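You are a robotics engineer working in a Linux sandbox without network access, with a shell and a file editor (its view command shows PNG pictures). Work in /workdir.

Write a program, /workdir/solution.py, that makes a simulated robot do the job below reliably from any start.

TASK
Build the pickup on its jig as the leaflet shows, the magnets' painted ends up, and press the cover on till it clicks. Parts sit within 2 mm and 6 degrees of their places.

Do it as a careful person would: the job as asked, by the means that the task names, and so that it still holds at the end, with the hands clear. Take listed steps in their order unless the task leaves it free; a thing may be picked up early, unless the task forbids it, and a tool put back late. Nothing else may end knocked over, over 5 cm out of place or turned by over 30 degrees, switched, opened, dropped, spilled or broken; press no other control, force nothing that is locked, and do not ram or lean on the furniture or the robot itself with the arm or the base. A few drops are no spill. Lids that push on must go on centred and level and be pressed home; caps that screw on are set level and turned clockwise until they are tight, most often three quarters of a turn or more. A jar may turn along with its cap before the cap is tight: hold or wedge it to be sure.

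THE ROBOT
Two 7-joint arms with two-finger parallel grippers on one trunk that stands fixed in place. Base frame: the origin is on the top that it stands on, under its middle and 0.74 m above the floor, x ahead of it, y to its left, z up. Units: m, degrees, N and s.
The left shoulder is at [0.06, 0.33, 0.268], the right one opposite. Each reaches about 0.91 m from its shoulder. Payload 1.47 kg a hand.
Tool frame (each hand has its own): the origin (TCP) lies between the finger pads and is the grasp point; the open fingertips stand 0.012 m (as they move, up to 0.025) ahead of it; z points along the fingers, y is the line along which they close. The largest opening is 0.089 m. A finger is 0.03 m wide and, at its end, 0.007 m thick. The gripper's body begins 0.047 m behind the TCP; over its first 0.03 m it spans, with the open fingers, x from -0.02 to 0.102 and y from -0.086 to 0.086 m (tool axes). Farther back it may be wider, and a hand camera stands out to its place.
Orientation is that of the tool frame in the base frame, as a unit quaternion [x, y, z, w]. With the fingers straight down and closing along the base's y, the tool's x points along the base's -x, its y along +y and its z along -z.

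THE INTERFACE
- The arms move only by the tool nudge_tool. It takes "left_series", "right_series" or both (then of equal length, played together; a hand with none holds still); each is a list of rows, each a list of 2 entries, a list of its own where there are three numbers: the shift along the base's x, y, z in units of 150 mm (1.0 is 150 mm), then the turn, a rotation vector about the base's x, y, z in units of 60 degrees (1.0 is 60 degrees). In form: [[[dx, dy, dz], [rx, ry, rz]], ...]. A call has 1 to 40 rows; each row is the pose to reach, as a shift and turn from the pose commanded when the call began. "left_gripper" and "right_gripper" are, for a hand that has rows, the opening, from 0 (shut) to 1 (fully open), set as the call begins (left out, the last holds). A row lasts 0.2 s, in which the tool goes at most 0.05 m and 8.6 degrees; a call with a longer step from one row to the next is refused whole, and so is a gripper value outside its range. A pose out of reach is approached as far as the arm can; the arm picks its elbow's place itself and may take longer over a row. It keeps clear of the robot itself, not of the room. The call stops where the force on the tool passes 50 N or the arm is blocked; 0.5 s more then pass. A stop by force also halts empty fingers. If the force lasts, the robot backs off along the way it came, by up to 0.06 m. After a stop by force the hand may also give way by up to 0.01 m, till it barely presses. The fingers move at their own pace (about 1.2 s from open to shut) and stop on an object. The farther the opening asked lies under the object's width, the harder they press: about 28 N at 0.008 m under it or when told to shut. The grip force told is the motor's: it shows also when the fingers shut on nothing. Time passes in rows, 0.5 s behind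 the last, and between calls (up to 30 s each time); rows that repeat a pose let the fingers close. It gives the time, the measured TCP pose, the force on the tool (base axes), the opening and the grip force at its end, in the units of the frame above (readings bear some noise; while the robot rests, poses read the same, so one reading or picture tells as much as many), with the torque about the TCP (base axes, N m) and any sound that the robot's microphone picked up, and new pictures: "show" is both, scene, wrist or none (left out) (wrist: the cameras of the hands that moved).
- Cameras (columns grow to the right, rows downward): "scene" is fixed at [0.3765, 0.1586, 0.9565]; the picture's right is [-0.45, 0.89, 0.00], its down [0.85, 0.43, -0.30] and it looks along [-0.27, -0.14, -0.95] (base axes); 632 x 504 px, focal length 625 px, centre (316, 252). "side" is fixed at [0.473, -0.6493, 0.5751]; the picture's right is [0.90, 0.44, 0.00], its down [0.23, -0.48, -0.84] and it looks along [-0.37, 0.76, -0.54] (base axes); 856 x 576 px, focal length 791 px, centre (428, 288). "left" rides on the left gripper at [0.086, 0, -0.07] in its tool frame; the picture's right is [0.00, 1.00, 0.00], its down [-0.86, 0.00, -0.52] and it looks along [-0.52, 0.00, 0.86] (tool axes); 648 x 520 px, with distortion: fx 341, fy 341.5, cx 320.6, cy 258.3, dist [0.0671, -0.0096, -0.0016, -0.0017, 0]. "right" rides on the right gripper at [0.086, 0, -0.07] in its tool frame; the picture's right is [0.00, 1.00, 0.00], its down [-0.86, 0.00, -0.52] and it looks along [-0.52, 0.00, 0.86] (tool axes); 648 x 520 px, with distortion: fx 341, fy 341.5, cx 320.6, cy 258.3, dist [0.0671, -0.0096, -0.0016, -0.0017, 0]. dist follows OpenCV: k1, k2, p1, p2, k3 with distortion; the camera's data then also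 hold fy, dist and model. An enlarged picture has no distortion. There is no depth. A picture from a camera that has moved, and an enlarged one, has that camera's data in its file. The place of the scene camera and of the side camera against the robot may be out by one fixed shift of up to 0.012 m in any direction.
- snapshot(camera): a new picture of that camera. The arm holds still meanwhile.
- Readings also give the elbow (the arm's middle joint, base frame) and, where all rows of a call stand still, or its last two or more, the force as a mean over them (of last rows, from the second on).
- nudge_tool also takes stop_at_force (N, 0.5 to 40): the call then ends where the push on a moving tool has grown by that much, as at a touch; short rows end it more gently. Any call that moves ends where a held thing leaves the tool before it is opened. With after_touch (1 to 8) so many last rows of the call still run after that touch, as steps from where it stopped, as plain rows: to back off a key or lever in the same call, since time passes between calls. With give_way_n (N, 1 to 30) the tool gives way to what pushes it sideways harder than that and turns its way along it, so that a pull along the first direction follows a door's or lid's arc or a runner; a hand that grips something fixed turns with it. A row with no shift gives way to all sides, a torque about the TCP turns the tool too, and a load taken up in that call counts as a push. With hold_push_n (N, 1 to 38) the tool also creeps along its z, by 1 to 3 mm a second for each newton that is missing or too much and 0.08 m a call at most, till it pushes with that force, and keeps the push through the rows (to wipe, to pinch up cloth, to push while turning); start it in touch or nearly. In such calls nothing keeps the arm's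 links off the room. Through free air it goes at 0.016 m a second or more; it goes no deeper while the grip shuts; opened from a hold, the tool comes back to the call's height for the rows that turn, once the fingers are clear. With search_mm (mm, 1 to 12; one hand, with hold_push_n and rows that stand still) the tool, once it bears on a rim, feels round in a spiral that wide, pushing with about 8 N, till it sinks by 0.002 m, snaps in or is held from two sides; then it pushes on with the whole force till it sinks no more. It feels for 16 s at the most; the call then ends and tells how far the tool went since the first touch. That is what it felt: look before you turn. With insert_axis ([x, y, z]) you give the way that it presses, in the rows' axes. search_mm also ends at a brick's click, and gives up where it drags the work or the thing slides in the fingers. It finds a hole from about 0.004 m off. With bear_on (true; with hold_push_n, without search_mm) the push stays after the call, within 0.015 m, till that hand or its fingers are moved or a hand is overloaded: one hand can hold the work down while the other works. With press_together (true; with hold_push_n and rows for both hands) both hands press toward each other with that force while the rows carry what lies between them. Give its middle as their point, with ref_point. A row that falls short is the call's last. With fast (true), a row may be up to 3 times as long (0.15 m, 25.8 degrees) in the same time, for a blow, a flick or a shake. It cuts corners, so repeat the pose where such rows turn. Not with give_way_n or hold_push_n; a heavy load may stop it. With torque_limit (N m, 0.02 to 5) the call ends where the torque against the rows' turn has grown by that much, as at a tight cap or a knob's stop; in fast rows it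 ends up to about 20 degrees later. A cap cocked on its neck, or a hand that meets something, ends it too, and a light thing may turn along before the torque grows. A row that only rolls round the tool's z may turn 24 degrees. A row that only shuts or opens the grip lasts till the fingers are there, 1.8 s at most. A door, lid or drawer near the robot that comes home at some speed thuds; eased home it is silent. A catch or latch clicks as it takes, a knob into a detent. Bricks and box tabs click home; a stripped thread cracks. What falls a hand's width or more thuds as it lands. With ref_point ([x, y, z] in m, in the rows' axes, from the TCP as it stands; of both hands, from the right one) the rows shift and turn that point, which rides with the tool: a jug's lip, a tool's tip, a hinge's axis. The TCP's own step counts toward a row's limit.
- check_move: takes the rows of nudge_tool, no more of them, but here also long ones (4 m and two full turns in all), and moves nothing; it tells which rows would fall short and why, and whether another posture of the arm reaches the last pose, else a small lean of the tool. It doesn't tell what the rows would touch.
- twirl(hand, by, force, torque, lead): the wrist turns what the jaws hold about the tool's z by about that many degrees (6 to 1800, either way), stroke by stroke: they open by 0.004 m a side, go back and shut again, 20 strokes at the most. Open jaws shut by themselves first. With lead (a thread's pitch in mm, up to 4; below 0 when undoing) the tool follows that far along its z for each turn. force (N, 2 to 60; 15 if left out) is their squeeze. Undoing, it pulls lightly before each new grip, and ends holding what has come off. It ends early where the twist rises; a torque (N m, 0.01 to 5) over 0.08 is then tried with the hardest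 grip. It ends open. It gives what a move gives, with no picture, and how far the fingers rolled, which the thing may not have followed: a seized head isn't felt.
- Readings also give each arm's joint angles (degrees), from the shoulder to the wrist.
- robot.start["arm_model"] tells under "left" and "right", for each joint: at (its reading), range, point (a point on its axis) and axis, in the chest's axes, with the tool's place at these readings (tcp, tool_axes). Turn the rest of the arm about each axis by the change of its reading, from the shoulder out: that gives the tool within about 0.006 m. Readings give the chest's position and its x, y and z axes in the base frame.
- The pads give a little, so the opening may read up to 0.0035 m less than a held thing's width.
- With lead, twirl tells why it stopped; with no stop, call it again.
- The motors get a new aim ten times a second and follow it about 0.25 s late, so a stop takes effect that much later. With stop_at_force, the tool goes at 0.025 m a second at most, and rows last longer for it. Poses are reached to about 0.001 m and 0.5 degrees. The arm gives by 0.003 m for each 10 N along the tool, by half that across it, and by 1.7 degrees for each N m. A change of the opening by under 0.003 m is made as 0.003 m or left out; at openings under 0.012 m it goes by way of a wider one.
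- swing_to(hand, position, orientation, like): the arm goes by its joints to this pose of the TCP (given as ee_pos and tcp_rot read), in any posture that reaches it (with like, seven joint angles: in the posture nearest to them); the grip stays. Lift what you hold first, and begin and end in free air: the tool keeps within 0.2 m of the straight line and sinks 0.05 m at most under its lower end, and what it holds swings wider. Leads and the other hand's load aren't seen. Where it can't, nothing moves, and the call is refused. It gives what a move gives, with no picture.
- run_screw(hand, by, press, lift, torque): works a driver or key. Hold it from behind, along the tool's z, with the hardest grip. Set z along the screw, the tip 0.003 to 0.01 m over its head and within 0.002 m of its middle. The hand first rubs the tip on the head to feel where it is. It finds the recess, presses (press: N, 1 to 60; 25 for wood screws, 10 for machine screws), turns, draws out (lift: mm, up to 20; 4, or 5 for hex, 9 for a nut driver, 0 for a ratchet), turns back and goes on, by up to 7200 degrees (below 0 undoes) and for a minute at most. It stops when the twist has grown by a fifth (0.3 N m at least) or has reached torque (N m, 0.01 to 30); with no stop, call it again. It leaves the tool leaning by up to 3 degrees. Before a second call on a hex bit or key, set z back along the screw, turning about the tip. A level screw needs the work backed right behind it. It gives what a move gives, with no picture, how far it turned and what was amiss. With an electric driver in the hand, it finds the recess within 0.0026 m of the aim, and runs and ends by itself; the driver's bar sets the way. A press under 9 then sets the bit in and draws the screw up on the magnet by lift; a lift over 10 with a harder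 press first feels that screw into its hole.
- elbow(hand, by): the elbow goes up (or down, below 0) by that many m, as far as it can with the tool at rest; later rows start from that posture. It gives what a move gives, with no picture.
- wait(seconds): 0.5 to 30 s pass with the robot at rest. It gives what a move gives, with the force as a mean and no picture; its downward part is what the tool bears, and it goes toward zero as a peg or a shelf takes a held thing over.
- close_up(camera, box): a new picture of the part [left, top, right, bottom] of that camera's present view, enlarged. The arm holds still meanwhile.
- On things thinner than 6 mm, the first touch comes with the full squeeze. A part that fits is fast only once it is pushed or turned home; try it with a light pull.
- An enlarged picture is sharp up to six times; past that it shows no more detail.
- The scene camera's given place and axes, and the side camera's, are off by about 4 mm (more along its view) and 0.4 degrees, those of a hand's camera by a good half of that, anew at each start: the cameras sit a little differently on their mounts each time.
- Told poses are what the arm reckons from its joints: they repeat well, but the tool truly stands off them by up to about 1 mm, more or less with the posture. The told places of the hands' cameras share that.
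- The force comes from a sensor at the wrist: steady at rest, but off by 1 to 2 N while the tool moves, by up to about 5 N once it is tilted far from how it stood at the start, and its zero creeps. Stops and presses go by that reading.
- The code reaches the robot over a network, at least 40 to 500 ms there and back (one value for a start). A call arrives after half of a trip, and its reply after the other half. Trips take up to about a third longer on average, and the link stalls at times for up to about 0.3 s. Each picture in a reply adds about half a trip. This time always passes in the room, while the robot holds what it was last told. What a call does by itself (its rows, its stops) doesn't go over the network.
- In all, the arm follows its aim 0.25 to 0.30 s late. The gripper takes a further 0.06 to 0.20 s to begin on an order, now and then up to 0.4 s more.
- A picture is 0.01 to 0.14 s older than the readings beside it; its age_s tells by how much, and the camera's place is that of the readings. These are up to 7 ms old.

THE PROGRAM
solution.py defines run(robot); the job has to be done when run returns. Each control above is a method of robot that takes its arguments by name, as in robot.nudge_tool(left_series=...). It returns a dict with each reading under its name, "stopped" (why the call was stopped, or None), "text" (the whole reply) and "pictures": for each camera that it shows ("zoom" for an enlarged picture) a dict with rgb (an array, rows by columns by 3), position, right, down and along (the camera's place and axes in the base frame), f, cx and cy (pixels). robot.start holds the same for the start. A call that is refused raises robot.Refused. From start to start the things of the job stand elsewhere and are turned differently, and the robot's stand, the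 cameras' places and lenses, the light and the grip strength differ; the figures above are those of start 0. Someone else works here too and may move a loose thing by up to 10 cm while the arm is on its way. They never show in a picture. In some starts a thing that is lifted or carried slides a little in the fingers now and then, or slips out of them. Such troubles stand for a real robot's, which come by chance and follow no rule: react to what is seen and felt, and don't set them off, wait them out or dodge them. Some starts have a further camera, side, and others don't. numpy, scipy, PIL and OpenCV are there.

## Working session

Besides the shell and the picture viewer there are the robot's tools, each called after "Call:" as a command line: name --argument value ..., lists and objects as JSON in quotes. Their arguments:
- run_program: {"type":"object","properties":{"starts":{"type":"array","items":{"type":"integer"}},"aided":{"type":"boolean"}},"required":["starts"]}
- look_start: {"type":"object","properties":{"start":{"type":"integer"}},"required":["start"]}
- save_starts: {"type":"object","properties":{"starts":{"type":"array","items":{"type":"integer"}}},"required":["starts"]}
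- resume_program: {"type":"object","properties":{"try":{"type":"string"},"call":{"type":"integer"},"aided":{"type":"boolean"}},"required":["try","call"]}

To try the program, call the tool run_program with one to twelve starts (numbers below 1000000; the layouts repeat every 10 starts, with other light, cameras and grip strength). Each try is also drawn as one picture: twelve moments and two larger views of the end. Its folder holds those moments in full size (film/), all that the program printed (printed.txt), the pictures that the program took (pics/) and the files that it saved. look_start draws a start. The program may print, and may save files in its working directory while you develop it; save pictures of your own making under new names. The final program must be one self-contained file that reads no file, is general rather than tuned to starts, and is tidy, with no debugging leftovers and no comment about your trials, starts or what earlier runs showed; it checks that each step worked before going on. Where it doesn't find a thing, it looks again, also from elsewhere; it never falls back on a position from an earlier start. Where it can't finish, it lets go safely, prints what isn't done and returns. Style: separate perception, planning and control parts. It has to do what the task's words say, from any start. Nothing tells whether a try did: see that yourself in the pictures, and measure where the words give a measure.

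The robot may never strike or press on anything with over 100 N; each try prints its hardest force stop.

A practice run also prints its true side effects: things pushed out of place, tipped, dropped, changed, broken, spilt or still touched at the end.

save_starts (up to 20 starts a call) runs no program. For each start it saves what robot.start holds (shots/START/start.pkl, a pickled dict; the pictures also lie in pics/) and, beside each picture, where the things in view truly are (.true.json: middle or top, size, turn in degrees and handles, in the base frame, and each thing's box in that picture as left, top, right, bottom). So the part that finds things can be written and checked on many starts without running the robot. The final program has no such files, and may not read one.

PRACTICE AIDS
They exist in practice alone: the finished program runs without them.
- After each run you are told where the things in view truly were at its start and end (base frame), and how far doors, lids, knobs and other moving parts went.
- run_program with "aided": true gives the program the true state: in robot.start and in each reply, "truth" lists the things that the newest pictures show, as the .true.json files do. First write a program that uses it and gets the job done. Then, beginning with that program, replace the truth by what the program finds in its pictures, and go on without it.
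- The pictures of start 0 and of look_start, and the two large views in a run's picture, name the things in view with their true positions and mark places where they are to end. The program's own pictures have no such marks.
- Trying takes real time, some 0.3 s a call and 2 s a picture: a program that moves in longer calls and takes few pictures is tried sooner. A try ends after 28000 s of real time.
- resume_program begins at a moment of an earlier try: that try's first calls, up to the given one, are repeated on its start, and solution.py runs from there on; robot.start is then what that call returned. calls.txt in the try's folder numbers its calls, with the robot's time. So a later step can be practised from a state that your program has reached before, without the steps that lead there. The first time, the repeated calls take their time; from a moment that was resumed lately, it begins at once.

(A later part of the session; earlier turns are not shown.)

```bash
cd /workdir && wc -l src/*.py && diff -r src_055 src | wc -l && diff -r src_055 src | head -300
```

```text
   175 src/a_geometry.py
   391 src/b_models.py
   207 src/c_see.py
   199 src/c_see2.py
   187 src/c_see3.py
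   140 src/d_arm.py
   433 src/e_plan.py
   174 src/f_control.py
   515 src/g_job.py
  2421 total
276
diff -r src_055/b_models.py src/b_models.py
34c34,35
<     faces = {"top": (UP, wall), "foot": (wall, -UP), "all": (UP, -UP), "head": (0 * wall, wall), "heel": (wall, 0 * wall)}[kind]
---
>     faces = {"top": (UP, wall), "foot": (wall, -UP), "all": (UP, -UP), "head": (0 * wall, wall),
>              "heel": (wall, 0 * wall)}[kind]
107c108,109
<     return [grasp(np.array([0, depth, 4.2]), length, axes_from((0, 1, 0), UP), -15, cost=20 - 4 * depth) for depth in (5, 3)]
---
>     return [grasp(np.array([0, depth, 4.2]), length, axes_from((0, 1, 0), UP), -15, cost=20 - 4 * depth)
>             for depth in (5, 3)]
113c115,116
<                   11 * np.sign(lean), cost=cost + leaning_cost(lean)) for facing in (1, -1) for lean in (0, -15, 15, -30)]
---
>                   11 * np.sign(lean), cost=cost + leaning_cost(lean)) for facing in (1, -1)
>             for lean in (0, -15, 15, -30)]
118,119c121,124
<     return [grasp(np.array([34.5 * end, -5.5, thickness / 2]), thickness, axes_from((0, -1, 0), (facing, 0, 0)) @ spin("y", -lean),
<                   -15 * end * facing, cost=leaning_cost(lean)) for end in (1, -1) for facing in (1, -1) for lean in (0, 15 * end * facing)]
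---
>     return [grasp(np.array([34.5 * end, -5.5, thickness / 2]), thickness,
>                   axes_from((0, -1, 0), (facing, 0, 0)) @ spin("y", -lean),
>                   -15 * end * facing, cost=leaning_cost(lean)) for end in (1, -1) for facing in (1, -1)
>             for lean in (0, 15 * end * facing)]
132c137,138
<                for depth, offset, cost in ((7, 11, 5), (7, 14, 22), (6, 3, 18), (4, 12, 45), (6, -5, 28), (5.5, -11, 40))]
---
>                for depth, offset, cost in ((7, 11, 5), (7, 14, 22), (6, 3, 18), (4, 12, 45), (6, -5, 28),
>                                            (5.5, -11, 40))]
140c146,147
<     ways = [(width, turn, 30) for turn in (0, 180)] + [(top, turn + skew, 40 + abs(skew)) for turn in (90, -90) for skew in (0, -10, 10, -20, 20)]
---
>     ways = [(width, turn, 30) for turn in (0, 180)] + [(top, turn + skew, 40 + abs(skew))
>                                                        for turn in (90, -90) for skew in (0, -10, 10, -20, 20)]
238c245,246
<     edges = [rim(base, 17.6, BLUE, 4), rim(base, 0, BLUE, 4, "foot"), rim(rectangle(128.4, 79.6), 17.6, BRIGHT, 4, "foot"),
---
>     edges = [rim(base, 17.6, BLUE, 4), rim(base, 0, BLUE, 4, "foot"),
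>              rim(rectangle(128.4, 79.6), 17.6, BRIGHT, 4, "foot"),
253c261,262
<     flush = [grasp(np.array([x, -4, 1.2]), 30.0, fingers_down(facing, lean), 15 * np.sign(lean), cost=50 + abs(x) + leaning_cost(lean), sink=5)
---
>     flush = [grasp(np.array([x, -4, 1.2]), 30.0, fingers_down(facing, lean), 15 * np.sign(lean),
>                    cost=50 + abs(x) + leaning_cost(lean), sink=5)
265c274,275
<     side = np.vstack([rim(coil, 13.25, RED, 3, "head"), rim(coil, 1.75, RED, 3, "heel"), flanks(coil, np.arange(3.5, 12), RED),
---
>     side = np.vstack([rim(coil, 13.25, RED, 3, "head"), rim(coil, 1.75, RED, 3, "heel"),
>                       flanks(coil, np.arange(3.5, 12), RED),
268c278,279
<     return Shape("bobbin", DARK, 2.0, [Solid(FLANGE, 0, 2), Solid(coil, 2, 13), Solid(top, 13, BOBBIN_HEIGHT)], np.vstack(edges),
---
>     return Shape("bobbin", DARK, 2.0, [Solid(FLANGE, 0, 2), Solid(coil, 2, 13), Solid(top, 13, BOBBIN_HEIGHT)],
>                  np.vstack(edges),
279c290,291
<     edges += [hole(3.45, x, 14, BRIGHT, 0.8) for x in POLE_X] + [hole(1.9, PIN_X * s, 1.5, BRIGHT, 0.8) for s in (-1, 1)]
---
>     edges += [hole(3.45, x, 14, BRIGHT, 0.8) for x in POLE_X] + [hole(1.9, PIN_X * s, 1.5, BRIGHT, 0.8)
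>                                                                  for s in (-1, 1)]
282c294,295
<     inside = [hole(3.45, x, 13.3, BRIGHT, 1.5, "all") for x in POLE_X] + [rim(rounded(68.7, 17.2, 6.6)[::-1], 0, BRIGHT, 1.5, "foot")]
---
>     inside = [hole(3.45, x, 13.3, BRIGHT, 1.5, "all")
>               for x in POLE_X] + [rim(rounded(68.7, 17.2, 6.6)[::-1], 0, BRIGHT, 1.5, "foot")]
318c331,332
<     return [grasp(UP * shape.height + side * level_direction(turn + 90), opening, fingers_down(turn, lean), 15 * np.sign(lean),
---
>     return [grasp(UP * shape.height + side * level_direction(turn + 90), opening, fingers_down(turn, lean),
>                   15 * np.sign(lean),
339c353,354
<              ((-13.8, 0, -6), (-13.8, 0, -30)), ((8.5, 13.8, -28), (8.5, 13.8, -13)), ((7, 13.1, -10.8), (7, 9.5, -10.8))]
---
>              ((-13.8, 0, -6), (-13.8, 0, -30)), ((8.5, 13.8, -28), (8.5, 13.8, -13)),
>              ((7, 13.1, -10.8), (7, 9.5, -10.8))]
diff -r src_055/c_see.py src/c_see.py
36c36,37
<         rays = unit(np.c_[rectangle(*self.size, *(self.size / 2 - self.centre)), np.full(4, self.focal)]) @ self.pose[:3, :3].T
---
>         rays = unit(np.c_[rectangle(*self.size, *(self.size / 2 - self.centre)),
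>                           np.full(4, self.focal)]) @ self.pose[:3, :3].T
203,204c204,207
<     scores = matches(outlines, tone, plan).reshape(len(poses), -1) * (np.linalg.norm(plan.points - middle, axis=2) < 16).ravel()
<     return [shifted(poses[i], plan.points.reshape(-1, 3)[scores[i].argmax()] - middle) for i in np.argsort(-scores.max(1))[:count]]
---
>     scores = matches(outlines, tone, plan).reshape(len(poses),
>                                                    -1) * (np.linalg.norm(plan.points - middle, axis=2) < 16).ravel()
>     return [shifted(poses[i], plan.points.reshape(-1, 3)[scores[i].argmax()] - middle)
>             for i in np.argsort(-scores.max(1))[:count]]
diff -r src_055/c_see2.py src/c_see2.py
73c73,74
<         best = best_of([best] + [fit(Thing(thing.shape, pose @ rigid(shift)), [view], spread, 3.0, others) for shift in shifts])
---
>         best = best_of([best] + [fit(Thing(thing.shape, pose @ rigid(shift)), [view], spread, 3.0, others)
>                                  for shift in shifts])
85c86,87
<     return [plan.points[(np.linalg.norm(plan.points - plan.points[top], axis=2) < 6) & (paint > paint[top] - contrast[top] / 2)].mean(0)
---
>     return [plan.points[(np.linalg.norm(plan.points - plan.points[top], axis=2) < 6) & (paint > paint[top]
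>                                                                                         - contrast[top] / 2)].mean(0)
91c93,94
<     return max([solid.top for solid in solids_of(ground) if solid.distance((*point[:2], solid.top - 0.8)) < 0], default=0.0)
---
>     return max([solid.top for solid in solids_of(ground) if solid.distance((*point[:2], solid.top - 0.8)) < 0],
>                default=0.0)
136c139,140
<     misses = [np.linalg.norm(np.cross(point - eye, unit(spot - eye))) / (1.5 + 0.004 * np.linalg.norm(spot - eye)) for eye, spot in rays]
---
>     misses = [np.linalg.norm(np.cross(point - eye, unit(spot - eye))) / (1.5 + 0.004 * np.linalg.norm(spot - eye))
>               for eye, spot in rays]
145c149,150
<     for floor in {0.0} | {solid.top for solid in solids_of(ground) if solid.distance(view.at_height(spot, solid.top)) < 40}:
---
>     for floor in {0.0} | {solid.top
>                           for solid in solids_of(ground) if solid.distance(view.at_height(spot, solid.top)) < 40}:
150c155,156
<         lying = max((Thing(shape, rigid(cap - shape.level * axis, axes_from(axis, -UP))) for axis in spin("z", range(0, 360, 2))[..., 0]),
---
>         lying = max((Thing(shape, rigid(cap - shape.level * axis, axes_from(axis, -UP)))
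>                      for axis in spin("z", range(0, 360, 2))[..., 0]),
diff -r src_055/c_see3.py src/c_see3.py
61,62c61,64
<         printed = any(solid.hides(view.at_height(thing.middle, 0)[None], view.eye)[0] for solid in solids_of(self.all(LEAFLET)))
<         near = not thing.lies or (thing.roll and any(solid.distance(thing.middle) < 220 for solid in solids_of(self.ground())))
---
>         printed = any(solid.hides(view.at_height(thing.middle, 0)[None], view.eye)[0]
>                       for solid in solids_of(self.all(LEAFLET)))
>         near = not thing.lies or (thing.roll
>                                   and any(solid.distance(thing.middle) < 220 for solid in solids_of(self.ground())))
70c72,73
<                 self.swap(self.all(shape), [max(self.all(shape) + [found], key=lambda thing: thing.merit - 0.1 * thing.lies)])
---
>                 self.swap(self.all(shape),
>                           [max(self.all(shape) + [found], key=lambda thing: thing.merit - 0.1 * thing.lies)])
83c86,87
<         found = [magnet for shape in sought for magnet in self.magnets(shape, self.spots(shape, view), [view]) if magnet.support > 0.3]
---
>         found = [magnet for shape in sought
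>                  for magnet in self.magnets(shape, self.spots(shape, view), [view]) if magnet.support > 0.3]
154c158,159
<             found = max(found, refit(whole, view, others, 0.0), key=lambda thing: thing.support + 0.03 * (thing is found))
---
>             found = max(found, refit(whole, view, others, 0.0),
>                         key=lambda thing: thing.support + 0.03 * (thing is found))
170c175,176
<         bobbin = fit(Thing(BOBBIN, jig_pose @ STEPS[1].seat), [view], (0.5, 0.5, 0.5, 0.1, 0.1, 0.5), 1.0, others + magnets)
---
>         bobbin = fit(Thing(BOBBIN, jig_pose @ STEPS[1].seat), [view], (0.5, 0.5, 0.5, 0.1, 0.1, 0.5),
>                      1.0, others + magnets)
179c185,186
<                      for lift in np.arange(0, step.caught + 2, 2.0)), key=lambda part: part.support - 0.01 * abs(gap(seat, part.pose)[2]))
---
>                      for lift in np.arange(0, step.caught + 2, 2.0)),
>                     key=lambda part: part.support - 0.01 * abs(gap(seat, part.pose)[2]))
diff -r src_055/d_arm.py src/d_arm.py
50c50,51
<     COLUMN = np.array([(16, 0, 64, 47), (-23, -6, 67, 54), (-9, 2, 127, 42), (11, -4, 139, 43), (-4, 3, 188, 50), (0, 0, 250, 53)])
---
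>     COLUMN = np.array([(16, 0, 64, 47), (-23, -6, 67, 54), (-9, 2, 127, 42), (11, -4, 139, 43),
>                        (-4, 3, 188, 50), (0, 0, 250, 53)])
diff -r src_055/e_plan.py src/e_plan.py
79c79,80
<                            spin("z", t * yaw) @ twist(t * tip)[:3, :3] @ start[:3, :3]) for t in np.linspace(0, 1, count)])
---
>                            spin("z", t * yaw) @ twist(t * tip)[:3, :3] @ start[:3, :3])
>                      for t in np.linspace(0, 1, count)])
114,115c115,118
<         tips = [(rigid((44 * end, 0, 0), spin("y", end * pitch)) @ rigid((-44 * end, 0, 0)), pitch - 40) for end in (1, -1) for pitch in (66, 74)]
<     return [(lowered(thing.pose), lowered(thing.pose), 200)] + [(lowered(pose @ tip), pose, cost) for pose in turned for tip, cost in tips]
---
>         tips = [(rigid((44 * end, 0, 0), spin("y", end * pitch)) @ rigid((-44 * end, 0, 0)), pitch - 40)
>                 for end in (1, -1) for pitch in (66, 74)]
>     return [(lowered(thing.pose), lowered(thing.pose), 200)] + [(lowered(pose @ tip), pose, cost)
>                                                                 for pose in turned for tip, cost in tips]
215c218,219
<         own = np.min([spheres_apart(centres[:, link == k], radii[link == k], centres[:, link <= k - 3], radii[link <= k - 3])
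---
>         own = np.min([spheres_apart(centres[:, link == k], radii[link == k], centres[:, link <= k - 3],
>                                     radii[link <= k - 3])
232c236,237
<                  + 0.05 * shortfall(shoulder, -70) ** 2 + 0.05 * shortfall(elbow, 65) ** 2 + 0.05 * shortfall(wrist, 25) ** 2
---
>                  + 0.05 * shortfall(shoulder, -70) ** 2 + 0.05 * shortfall(elbow, 65) ** 2
>                  + 0.05 * shortfall(wrist, 25) ** 2
265c270,271
<         cost = (sum(self.hand_cost(pose, option.jaws, room) for pose in [option.tool, *np.linspace(option.close, hover, 4)])
---
>         cost = (sum(self.hand_cost(pose, option.jaws, room)
>                     for pose in [option.tool, *np.linspace(option.close, hover, 4)])
282,283c288,291
<             costs += self.posture_costs(option.hand, postures, option.jaws[1], room) + 30 * self.refusals_near(option.hand, postures)
<             costs += sum(80 * (np.abs(postures - failed.posture).max(1) < 30) for failed in self.shunned if failed.hand == option.hand)
---
>             costs += self.posture_costs(option.hand, postures, option.jaws[1],
>                                         room) + 30 * self.refusals_near(option.hand, postures)
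>             costs += sum(80 * (np.abs(postures - failed.posture).max(1) < 30)
>                          for failed in self.shunned if failed.hand == option.hand)
292c300,301
<         options = [replace(option, cost=option.cost + self.hand_cost(option.tool, option.jaws, room) + 40 * self.failures_like(option)
---
>         options = [replace(option, cost=option.cost + self.hand_cost(option.tool, option.jaws, room)
>                            + 40 * self.failures_like(option)
314c323,324
<         cost = costs[-1] + 0.3 * costs.max() + 8 * shortfall(self.arms[option.hand].margin(np.array(postures)).min(), 10)
---
>         cost = costs[-1] + 0.3 * costs.max() + 8 * shortfall(self.arms[option.hand].margin(np.array(postures)).min(),
>                                                              10)
319c329,330
<         return min(self.keep_off(points[None], np.full(len(points), 70.0))[0], *(solid.distance(points).min() - 80 for solid in TRUNK),
---
>         return min(self.keep_off(points[None], np.full(len(points), 70.0))[0],
>                    *(solid.distance(points).min() - 80 for solid in TRUNK),
325c336,337
<             tool, jaws = raised(release, 1) @ inverse(grip), (pick.jaws[0], max(pick.jaws[1], 50 * (pick.thing.roll == 180)))
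---
>             tool, jaws = raised(release, 1) @ inverse(grip), (pick.jaws[0],
>                                                               max(pick.jaws[1], 50 * (pick.thing.roll == 180)))
329c341,342
<         for (release, rest, cost), distance, direction in itertools.product(restings(pick.thing), (30, 60, 90, 130, 170), range(0, 360, 30)):
---
>         for (release, rest, cost), distance, direction in itertools.product(restings(pick.thing),
>                                                                             (30, 60, 90, 130, 170), range(0, 360, 30)):
349c362,363
<         spots = [(0, offset) for offset in (0, -10, 10)] + [(lean, 15 * np.sign(lean)) for lean in (-15, 15, -30, 30, -42, 42)]
---
>         spots = [(0, offset) for offset in (0, -10, 10)] + [(lean, 15 * np.sign(lean))
>                                                             for lean in (-15, 15, -30, 30, -42, 42)]
351c365,366
<             tool = grasp(np.r_[thing.middle[:2], floor + 1.5], 0.0, fingers_down(heading(ahead) + turn, lean), offset).tool
---
>             tool = grasp(np.r_[thing.middle[:2], floor + 1.5], 0.0, fingers_down(heading(ahead) + turn, lean),
>                          offset).tool
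363c378,379
<                                 *[(solid.distance(centres[:, moving]) - radii[moving]).min(1) for solid in filter(is_tall, room)],
---
>                                 *[(solid.distance(centres[:, moving]) - radii[moving]).min(1)
>                                   for solid in filter(is_tall, room)],
375c391,392
<                 clear &= np.abs(postures - refused).max(1) >= min(15, 0.7 * np.abs([start, goal] - refused).max(1).min())
---
>                 clear &= np.abs(postures - refused).max(1) >= min(15,
>                                                                   0.7 * np.abs([start, goal] - refused).max(1).min())
diff -r src_055/f_control.py src/f_control.py
28c28,29
<         self.clicks += any(line.startswith("heard") and ("snap" in line or "click" in line) for line in reply["text"].splitlines())
---
>         self.clicks += any(line.startswith("heard") and ("snap" in line or "click" in line)
>                            for line in reply["text"].splitlines())
diff -r src_055/g_job.py src/g_job.py
115c115,116
<         return np.abs(posture - option.posture).max() < 25 and np.linalg.norm(way[:2]) < 25 and np.linalg.norm(way[3:]) < 20
---
>         return np.abs(posture
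>                       - option.posture).max() < 25 and np.linalg.norm(way[:2]) < 25 and np.linalg.norm(way[3:]) < 20
184,185c185,188
<         seat, way_out = raised(self.bench.seated(step).pose, step.caught), UP * (self.bench.clear_lift(step) - step.caught)
<         return [Option(hand, seat @ flat(0, 0, 0, turn) @ inverse(grip), 0.0, grasp.jaws, way_out) for turn in step.shape.turns]
---
>         seat, way_out = raised(self.bench.seated(step).pose,
>                                step.caught), UP * (self.bench.clear_lift(step) - step.caught)
>         return [Option(hand, seat @ flat(0, 0, 0, turn) @ inverse(grip), 0.0, grasp.jaws, way_out)
>                 for turn in step.shape.turns]
206c209,210
<                 low = self.planner.carrying(option.close, option.posture, placings, load, room, min(cost, worth_while - option.cost + 15))
---
>                 low = self.planner.carrying(option.close, option.posture, placings, load, room,
>                                             min(cost, worth_while - option.cost + 15))
359c363,364
<                 return replace(low, hover=self.planner.hovering(low.close, low.jaws[1]), posture=hands.posture(pick.hand))
---
>                 return replace(low, hover=self.planner.hovering(low.close, low.jaws[1]),
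>                                posture=hands.posture(pick.hand))
470c475,476
<             if option := self.go_above_best(viewpoints(self.bench.seated(step).middle, 200, yaws, self.eyes.mounts, 30)):
---
>             if option := self.go_above_best(viewpoints(self.bench.seated(step).middle, 200, yaws,
>                                                        self.eyes.mounts, 30)):
```

```bash
cd /workdir && cat sub.py && awk 'length > 120 {print FILENAME": "FNR": "length}' src/*.py; cat src/b_models.py
```

```text
def sub(path, a, b, n=1):
    path='/workdir/src/'+path if '/' not in path else path
    s=open(path).read(); assert a in s, (path, a); open(path,'w').write(s.replace(a,b,n))
src/b_models.py: 76: 123
src/c_see.py: 126: 124
src/c_see.py: 169: 123
src/c_see.py: 191: 126
src/c_see2.py: 145: 123
src/c_see3.py: 60: 125
src/e_plan.py: 262: 124
src/g_job.py: 38: 125
src/g_job.py: 139: 125


# ======================================================================================
# Models: what the things look like and how they can be held
# ======================================================================================

# Directions in log-colour space in which a thing differs from what lies round it.
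ANY, BRIGHT, DARK = np.zeros(3), unit([1, 1, 1]), unit([-1, -1, -1])
BLUE, RED, WOOD = unit([-1, 0, 1]), unit([1, -1, 0]), unit([1, 0, -1])
COPPER = np.array([RED, BRIGHT])  # either, as it may catch the light


def edge_samples(points, tangents, left_faces, right_faces, tone):
    """Rows of (point, tangent, normals of the two faces that meet there, tone, other tone).

    A sample shows where just one of its faces looks at the camera.
    """
    return np.stack(np.broadcast_arrays(points, tangents, left_faces, right_faces, *np.broadcast_to(tone, (2, 3))), 1)


def rim(outline, z, tone, spacing, kind="top"):
    """Samples round an outline: the skyline of a 'top', the near side of a 'foot', or 'all' of it.

    'head' and 'heel' are the upper and the lower border of a band on a wall.
    """
    sides = np.roll(outline, -1, 0) - outline
    lengths = np.linalg.norm(sides, axis=1)
    ends, count = np.cumsum(lengths), int(lengths.sum() / spacing)
    way = (np.arange(count) + 0.5) * ends[-1] / count
    i = np.searchsorted(ends, way)
    points = outline[i] + sides[i] * (1 - (ends[i] - way) / lengths[i])[:, None]
    tangents = np.c_[unit(sides[i]), np.zeros(count)]
    wall = np.cross(tangents, UP)
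    faces = {"top": (UP, wall), "foot": (wall, -UP), "all": (UP, -UP), "head": (0 * wall, wall),
             "heel": (wall, 0 * wall)}[kind]
    return edge_samples(np.c_[points, np.full(count, z)], tangents, *faces, tone)


def flanks(outline, heights, tone):
    """Samples on the upright edges of a prism."""
    walls = np.c_[wall_normals(outline), np.zeros(len(outline))]
    return np.vstack([edge_samples(np.c_[outline, np.full(len(outline), z)], UP, np.roll(walls, 1, 0), walls, tone)
                      for z in heights])


def hole(radius, x, z, tone, spacing=1.2, kind="top"):
    return rim(circle(radius, x, corners=32)[::-1], z, tone, spacing, kind)


def moved_edges(edges, T):
    moved = edges.copy()
    moved[:, :4] = edges[:, :4] @ T[:3, :3].T
    moved[:, 0] += T[:3, 3]
    return moved


def tip_reach(opening):
    """How far the fingertips stand ahead of the TCP."""
    return np.sqrt(55.0 ** 2 - (opening / 2 - 9) ** 2) - 30


@dataclass(eq=False)
class Grasp:
    tool: np.ndarray  # the tool's pose in the thing's frame
    width: float  # between the fingers
    cost: float
    sink: float = 0.0  # how much deeper the fingertips may go, to touch what the thing lies on

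    @property
    def jaws(self):
        """The openings of the fingers while they hold the thing and while they go round it."""
        return self.width, self.width + (7 if self.width < 10 else 10)


def grasp(point, width, R, offset=0.0, inset=0.0, cost=0.0, sink=0.0):
    """The grasp that brings a point of the thing to a spot of the pads, offset from their middle, inset from their end."""
    return Grasp(rigid(point - R @ [offset, 0, tip_reach(width) - inset], R), width, cost, sink)


def levelled(tool, width):
    """A tool pose rolled till the fingers close level, with both tips as low as the lower one was."""
    across, tips = tool[:3, 1], rigid(UP * tip_reach(width))
    level = unit(across * [1, 1, 0])
    R = axes_from(np.cross(tool[:3, 0], level), np.cross(level, tool[:3, 2]))
    return rigid((tool @ tips)[:3, 3] - UP * abs(across[2]) * width / 2, R) @ inverse(tips)


def leaning_cost(lean):
    return (0.8 if lean > 0 else 0.4) * abs(lean) + 0.08 * max(abs(lean) - 30, 0) ** 2


def bar_grasps(width, y, levels, aside, sink=0.0):
    """Grasps across a long part, at its middle or some way aside, with the fingertips at one of the levels."""
    return [grasp(np.array([x, y, level]), width, fingers_down(facing, lean), 9 * np.sign(lean),
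                  cost=8 * rank + 1.5 * leaning_cost(lean) + 16 * (x != 0), sink=sink)
            for rank, level in enumerate(levels) for x in (0, -aside, aside)
            for facing in (0, 180) for lean in (0, -12, 12, -24, 24, -36, -45)]


def end_grasps(length, level):
    """Grasps on a long part from end to end."""
    return [grasp(UP * level, length, fingers_down(facing, lean), 9 * np.sign(lean), cost=60 + 1.5 * leaning_cost(lean))
            for facing in (90, -90) for lean in (0, -12, 12, -24, 24, -36)]


def righting_grasps(length):
    """Grasps from end to end, for turning a long part upright that lies on its side."""
    return [grasp(np.array([0, depth, 4.2]), length, axes_from((0, 1, 0), UP), -15, cost=20 - 4 * depth)
            for depth in (5, 3)]


def face_grasps(thickness, y, cost):
    """Grasps from above on the two faces of a long part that lies on its side."""
    return [grasp(np.array([0, y, thickness / 2]), thickness, axes_from((0, 1, 0), (facing, 0, 0)) @ spin("y", -lean),
                  11 * np.sign(lean), cost=cost + leaning_cost(lean)) for facing in (1, -1)
            for lean in (0, -15, 15, -30)]


def ear_grasps(thickness):
    """Grasps on an end of a flange that leans on its wide lobe."""
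    return [grasp(np.array([34.5 * end, -5.5, thickness / 2]), thickness,
                  axes_from((0, -1, 0), (facing, 0, 0)) @ spin("y", -lean),
                  -15 * end * facing, cost=leaning_cost(lean)) for end in (1, -1) for facing in (1, -1)
            for lean in (0, 15 * end * facing)]


def overturning_grasps(width):
    """Grasps across a long part near an end, for turning it upright when it lies on its top."""
    return [grasp(np.array([end * x, 0, z]), width, axes_from(UP, (end, 0, 0)) @ spin("y", -lean), -15, cost=24 - lean)
            for end in (1, -1) for x, z, lean in ((12, 0.5, 24), (14, 3.5, 17))]


def pin_grasps(width, top):
    """Grasps on the top of a standing pin."""
    upright = [(7, 0, offset, cost) for offset, cost in ((0, 0), (-8, 5), (8, 5), (-12, 14), (12, 14))]
    leaning = [(depth, lean, offset * np.sign(lean), cost + leaning_cost(lean)) for lean in (-15, 15, -27, 27, -40, -50)
               for depth, offset, cost in ((7, 11, 5), (7, 14, 22), (6, 3, 18), (4, 12, 45), (6, -5, 28),
                                           (5.5, -11, 40))]
    return [grasp(UP * (top - depth), width, fingers_down(0, lean), offset, cost=cost)
            for depth, lean, offset, cost in upright + leaning]


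def lying_grasps(width, top):
    """Grasps on a pin that lies with its x axis down: across its top end, or in ways that only serve to move it."""
    down, depth = fingers_down(0, -90), 2.6
    ways = [(width, turn, 30) for turn in (0, 180)] + [(top, turn + skew, 40 + abs(skew))
                                                       for turn in (90, -90) for skew in (0, -10, 10, -20, 20)]
    spots = [(0, offset) for offset in (0, -8, 8, -13, 13)]
    spots += [(lean, 15 * np.sign(lean) - depth * np.sin(np.radians(lean))) for lean in (-15, 15, -28, 28, -42, 42)]
    return [grasp(UP * (top - 3.5), width, down, -11.5, depth, sink=5)] + [
        grasp(UP * top / 2, span, down @ spin("z", turn) @ spin("y", -lean), offset, depth * np.cos(np.radians(lean)),
              cost + abs(offset) + leaning_cost(lean), 5) for span, turn, cost in ways for lean, offset in spots]


@dataclass(eq=False)
class Shape:
    """A kind of thing. Its frame has x along its length, z up and its origin in its foot."""
    name: str
    tone: np.ndarray
    level: float  # the height of its plainest edges
    solids: list
    edges: np.ndarray
    turns: tuple = (0,)  # turns about z that leave it looking the same
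    grasps: list = field(default_factory=list)
    lying_grasps: list = field(default_factory=list)
    proof: float = 0.55  # the support that tells it from look-alikes
    toppled: dict = field(default_factory=dict)  # the turns about x in which it can lie, with the edges that show then

    @property
    def height(self):
        return max(solid.high for solid in self.solids)


@dataclass(eq=False)
class Thing:
    shape: Shape
    pose: np.ndarray
    support: float = 1.0  # the share of its edges in sight that the pictures bore out
    sight: float = 1.0  # the share of its edges that were in sight

    @property
    def merit(self):
        return self.support * np.sqrt(self.sight)

    @property
    def solids(self):
        return [solid.placed(self.pose) for solid in self.shape.solids]

    @property
    def edges(self):
        return moved_edges(self.shape.toppled[self.roll] if self.roll else self.shape.edges, self.pose)

    @property
    def blinds(self):
        """The solids that hide its own edges; one sees into a thing that lies on its top."""
        return [] if self.roll == 180 else self.solids

    @property
    def roll(self):
        """The turn about x of the way of resting that is nearest to its pose."""
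        return max((0, *self.shape.toppled), key=lambda roll: spin("x", roll)[2] @ self.pose[2, :3])

    @property
    def middle(self):
        return carried(self.pose, UP * self.shape.height / 2)

    @property
    def cap(self):
        return carried(self.pose, UP * self.shape.level)

    @property
    def tilt(self):
        return angle_between(self.pose[:3, 2], UP)

    @property
    def lies(self):
        return self.tilt > 45

    @property
    def corners(self):
        return np.vstack([solid.corners for solid in self.solids])

    @property
    def way_out(self):
        """The shift, along the steepest of its axes, that takes fingers that are round it clear of it."""
        axis = self.pose[:3, np.abs(self.pose[2, :3]).argmax()]
        return np.copysign(34 if self.lies else 22, axis[2]) * axis

    def grasps(self):
        """Yields (tool pose, grasp) for all ways of taking it."""
        grasps, turns = (self.shape.lying_grasps, (0,)) if self.lies else (self.shape.grasps, self.shape.turns)
        for g, turn in itertools.product(grasps, turns):
            tool = self.pose @ flat(0, 0, 0, turn) @ g.tool
            yield levelled(tool, g.width) if g.sink > 1 else tool, g


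PIN_X, PIN_TOP, POLE_X, POLE_RADIUS = 39.0, 38.0, (np.arange(6) - 2.5) * 10.45, 3.1
PEDESTAL_TOP, PLATE_THICKNESS, BOBBIN_HEIGHT, COVER_SEAT = 27.4, 1.6, 15.0, 31.3
FLANGE = np.array([[20, -19], [44, -5], [44, 5], [36, 11], [-36, 11], [-44, 5], [-44, -5], [-20, -19]], float)


def jig_shape():
    base, pedestal = rectangle(130, 80), rectangle(87.6, 16.5, y=-1.5)
    solids = [Solid(base, 0, 17.8), Solid(pedestal, 17.8, PEDESTAL_TOP)]
    edges = [rim(base, 17.6, BLUE, 4), rim(base, 0, BLUE, 4, "foot"),
             rim(rectangle(128.4, 79.6), 17.6, BRIGHT, 4, "foot"),
             rim(pedestal, PEDESTAL_TOP, ANY, 3), rim(pedestal, PEDESTAL_TOP - 0.2, BRIGHT, 3, "foot")]
    for s in (-1, 1):
        post, pin = circle(2, 17 * s, 14.6), circle(1.5, PIN_X * s)
        solids += [Solid(post, 17.8, 30.8), Solid(pin, PEDESTAL_TOP, PIN_TOP - 2)]
        edges += [rim(circle(1.55, 17 * s, 14.6), 30.6, WOOD, 0.6), flanks(post, np.linspace(21, 30, 8), WOOD),
                  flanks(pin, np.linspace(31, 35, 4), ANY)]
    return Shape("jig", BLUE, 17.6, solids, np.vstack(edges))


def plate_shape():
    top = PLATE_THICKNESS
    edges = [rim(FLANGE, top, COPPER, 1.5), rim(FLANGE, 0, COPPER, 1.5, "foot")]
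    edges += [hole(1.9, PIN_X * s, top, COPPER, 0.8) for s in (-1, 1)]
    # Where it lies flat on something, only the corners of leaning fingers get hold of its edges.
    flush = [grasp(np.array([x, -4, 1.2]), 30.0, fingers_down(facing, lean), 15 * np.sign(lean),
                   cost=50 + abs(x) + leaning_cost(lean), sink=5)
             for x in (0, -13, 13) for facing in (0, 180) for lean in (-18, 18, -32)]
    return Shape("base plate", COPPER, top, [Solid(FLANGE, 0, top)], np.vstack(edges),
                 grasps=bar_grasps(30.0, -4, [-1.5], 7, sink=0.6) + flush, proof=0.8)


def bobbin_shape():
    top = rounded(67, 16, 7.99)
    edges = [rim(FLANGE, 2, DARK, 1.5), rim(FLANGE, 0, DARK, 1.5, "foot"), rim(top, BOBBIN_HEIGHT, DARK, 2.5)]
    edges += [hole(3.3, x, BOBBIN_HEIGHT, BRIGHT, kind="all") for x in POLE_X]
    edges += [hole(1.9, PIN_X * s, 2, ANY, 0.8) for s in (-1, 1)]
    coil = rounded(63, 13.5, 6.7)
    side = np.vstack([rim(coil, 13.25, RED, 3, "head"), rim(coil, 1.75, RED, 3, "heel"),
                      flanks(coil, np.arange(3.5, 12), RED),
                      rim(FLANGE, 2, DARK, 2.5), rim(FLANGE, 0, DARK, 2, "foot"), rim(top, BOBBIN_HEIGHT, DARK, 2.5)])
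    underside = np.vstack(edges[:3] + [hole(3.3, x, 0, BRIGHT, 2, "all") for x in POLE_X])
    return Shape("bobbin", DARK, 2.0, [Solid(FLANGE, 0, 2), Solid(coil, 2, 13), Solid(top, 13, BOBBIN_HEIGHT)],
                 np.vstack(edges),
                 grasps=bar_grasps(16.0, 0, [7, 10], 14) + end_grasps(67.0, 10.5),
                 lying_grasps=face_grasps(2.0, -11, 0) + ear_grasps(2.0), toppled={-103: side, 130: underside})


def cover_shape():
    body = rounded(71.5, 20, 8)
    ears = np.array([[42.5, -4], [44, -2.5], [44, 2.5], [42.5, 4], [35, 5], [-35, 5], [-42.5, 4], [-44, 2.5],
                     [-44, -2.5], [-42.5, -4], [-35, -5], [35, -5]], float)
    skyline = [rim(body, 13.3, BRIGHT, 2), rim(body, 0, BRIGHT, 2.5, "foot")]
    edges = skyline + [rim(ears, 1.5, BRIGHT, 1.2)]
    edges += [hole(3.45, x, 14, BRIGHT, 0.8) for x in POLE_X] + [hole(1.9, PIN_X * s, 1.5, BRIGHT, 0.8)
                                                                 for s in (-1, 1)]
    tips = np.vstack([rim(ears, 1.5, BRIGHT, 0.8), rim(ears, 0, BRIGHT, 0.8, "foot")])
    skyline += [tips[np.abs(tips[:, 0, 0]) > 37], flanks(body, np.arange(2, 13), BRIGHT)]
    inside = [hole(3.45, x, 13.3, BRIGHT, 1.5, "all")
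              for x in POLE_X] + [rim(rounded(68.7, 17.2, 6.6)[::-1], 0, BRIGHT, 1.5, "foot")]
    inside += [hole(1.9, PIN_X * s, 0, BRIGHT, 1.0, "foot") for s in (-1, 1)]
    return Shape("cover", BRIGHT, 14.0, [Solid(body, 0, 14), Solid(ears, 0, 1.5)], np.vstack(edges), (0, 180),
                 bar_grasps(19.7, 0, [6, 9.7], 14) + end_grasps(71.3, 8.5),
                 righting_grasps(71.3) + overturning_grasps(19.7) + face_grasps(14.0, -3, 120),
                 0.75, {-90: np.vstack(skyline), 180: np.vstack(skyline + inside)})


def magnet_shape(name, tone, length):
    body, cap = circle(POLE_RADIUS, corners=32), circle(POLE_RADIUS + 0.05, corners=32)
    edges = [rim(body, length - 0.45, tone, 0.6), rim(cap, length - 3.25, tone, 0.6, "foot"),
             flanks(cap, np.linspace(length - 3.0, length - 0.8, 5), tone),
             flanks(body, np.arange(1, length - 4, 1.0), ANY), rim(body, 0.2, ANY, 0.9, "foot")]
    return Shape(name, tone, length - 1.4, [Solid(circle(POLE_RADIUS, corners=12), 0, length)], np.vstack(edges),
                 tuple(range(0, 360, 15)), pin_grasps(6.3, length), lying_grasps(6.3, length))


def slab_shape(name, length, width, height, holes=(), grasps=()):
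    outline = rounded(length, width, 4)
    edges = [rim(outline, height - 0.5, WOOD, 3), rim(outline, 0, WOOD, 3, "foot")]
    edges += [hole(3.6, x, height, BRIGHT, 2) for x in holes]
    return Shape(name, WOOD, height, [Solid(outline, 0, height)], np.vstack(edges), (0, 180), list(grasps))


JIG, PLATE, BOBBIN, COVER = jig_shape(), plate_shape(), bobbin_shape(), cover_shape()
RED_MAGNET, BLUE_MAGNET = magnet_shape("red magnet", RED, 22.0), magnet_shape("blue magnet", BLUE, 19.0)
MAGNETS = (RED_MAGNET, BLUE_MAGNET)
RACK_HOLES, RACK_FLOOR = (np.arange(6) - 2.5) * 24, 10.0
RACK = slab_shape("rack", 160, 50, 17, RACK_HOLES, bar_grasps(50.0, 0, [7], 60))
BOARD = slab_shape("board", 120, 190, 9)


def touches(shape):
    """Ways of pressing on the middle of a part with the fingertips; on the cover they straddle the magnets."""
    opening = 10.0 if shape is COVER else 0.0
    turns, sides = (shape.turns, (0, -4, 4)) if shape in MAGNETS else ((0, 180), (0,))
    return [grasp(UP * shape.height + side * level_direction(turn + 90), opening, fingers_down(turn, lean),
                  15 * np.sign(lean),
                  cost=abs(side) + 30 * (lean != 0) + leaning_cost(lean))
            for turn in turns for side in sides for lean in (0, -12, 12, -24, 24, -36)]


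def leaflet_shape():
    """The leaflet leans back, towards +y, from its foot line."""
    back = rigid(R=spin("x", 54))
    face = rectangle(420, 328, y=164)
    stand = Solid(np.array([[0, 0], [200, 0], [193, 265]], float), -212, 212, rigid(R=spin("z", 90) @ spin("x", 90)))
    edges = moved_edges(rim(face, 0, BRIGHT, 5, "all"), back)
    return Shape("leaflet", BRIGHT, 2.0, [stand], edges[edges[:, 0, 2] < 120])


LEAFLET = leaflet_shape()


def finger_shape(opening):
    """The two fingers in the tool frame, with the lines that bound them as the hand's camera sees them."""
    w, tip = opening / 2, tip_reach(opening)
    lines = [((16, 7, -14), (16, 7, -4)), ((14.8, 6.4, -1.2), (14.8, 2.7, -1.2)), ((11, 0, -2.3), (-11, 0, -2.3)),
             ((-13.8, 0, -6), (-13.8, 0, -30)), ((8.5, 13.8, -28), (8.5, 13.8, -13)),
             ((7, 13.1, -10.8), (7, 9.5, -10.8))]
    solids, edges = [], []
    for s in (-1, 1):
        solids += [Solid(rectangle(31, 7, y=s * (w + 3.5)), tip - 46, tip),
                   Solid(rectangle(17, 7, y=s * (w + 10.5)), tip - 46, tip - 9),
                   Solid(rectangle(40, 40, y=s * (w + 24)), tip - 90, tip - 36)]
        for line in lines:
            start, end = ((np.array(line) + [0, w, tip]) * [1, s, 1])[::-s]
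            edges.append(edge_samples(np.linspace(start, end, 12), unit(end - start), UP, -UP, DARK))
    return Shape("fingers", DARK, tip, solids, np.vstack(edges))


@dataclass(eq=False)
class Step:
    """A part and its seat in the jig's frame. Lifts are heights of the part above its seat."""
    name: str
    shape: Shape
    seat: np.ndarray
    mouth: float  # the lift at which it meets what it goes on or into
    caught: float  # under this lift it is surely on or in
    aim: float  # the lift down to which the hand takes it


BOBBIN_SEAT = PEDESTAL_TOP + PLATE_THICKNESS
POLES = [(2, RED_MAGNET), (3, RED_MAGNET), (1, BLUE_MAGNET), (4, BLUE_MAGNET), (0, BLUE_MAGNET), (5, BLUE_MAGNET)]
STEPS = [Step("base plate", PLATE, flat(0, 0, PEDESTAL_TOP, 0), PIN_TOP - PEDESTAL_TOP, 7.0, -0.5),
         Step("bobbin", BOBBIN, flat(0, 0, BOBBIN_SEAT, 0), PIN_TOP - BOBBIN_SEAT, 4.0, -0.5),
         *[Step(f"{shape.name} in hole {i + 1}", shape, flat(POLE_X[i], 0, BOBBIN_SEAT, 0), BOBBIN_HEIGHT, 10.5, 7.0)
           for i, shape in POLES],
         Step("cover", COVER, flat(0, 0, COVER_SEAT, 0), BOBBIN_SEAT + RED_MAGNET.height - COVER_SEAT, 4.0, 0.0)]


@cache
def assembly_shape(count, unproven):
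    """The jig with the parts of the first so many steps on it; so many more may be there and hide them."""
    solids = JIG.solids + [solid.placed(step.seat) for step in STEPS[:count + unproven] for solid in step.shape.solids]
    edges = [JIG.edges] + [moved_edges(step.shape.edges, step.seat) for step in STEPS[:count]]
    return replace(JIG, solids=solids, edges=np.vstack(edges))
```

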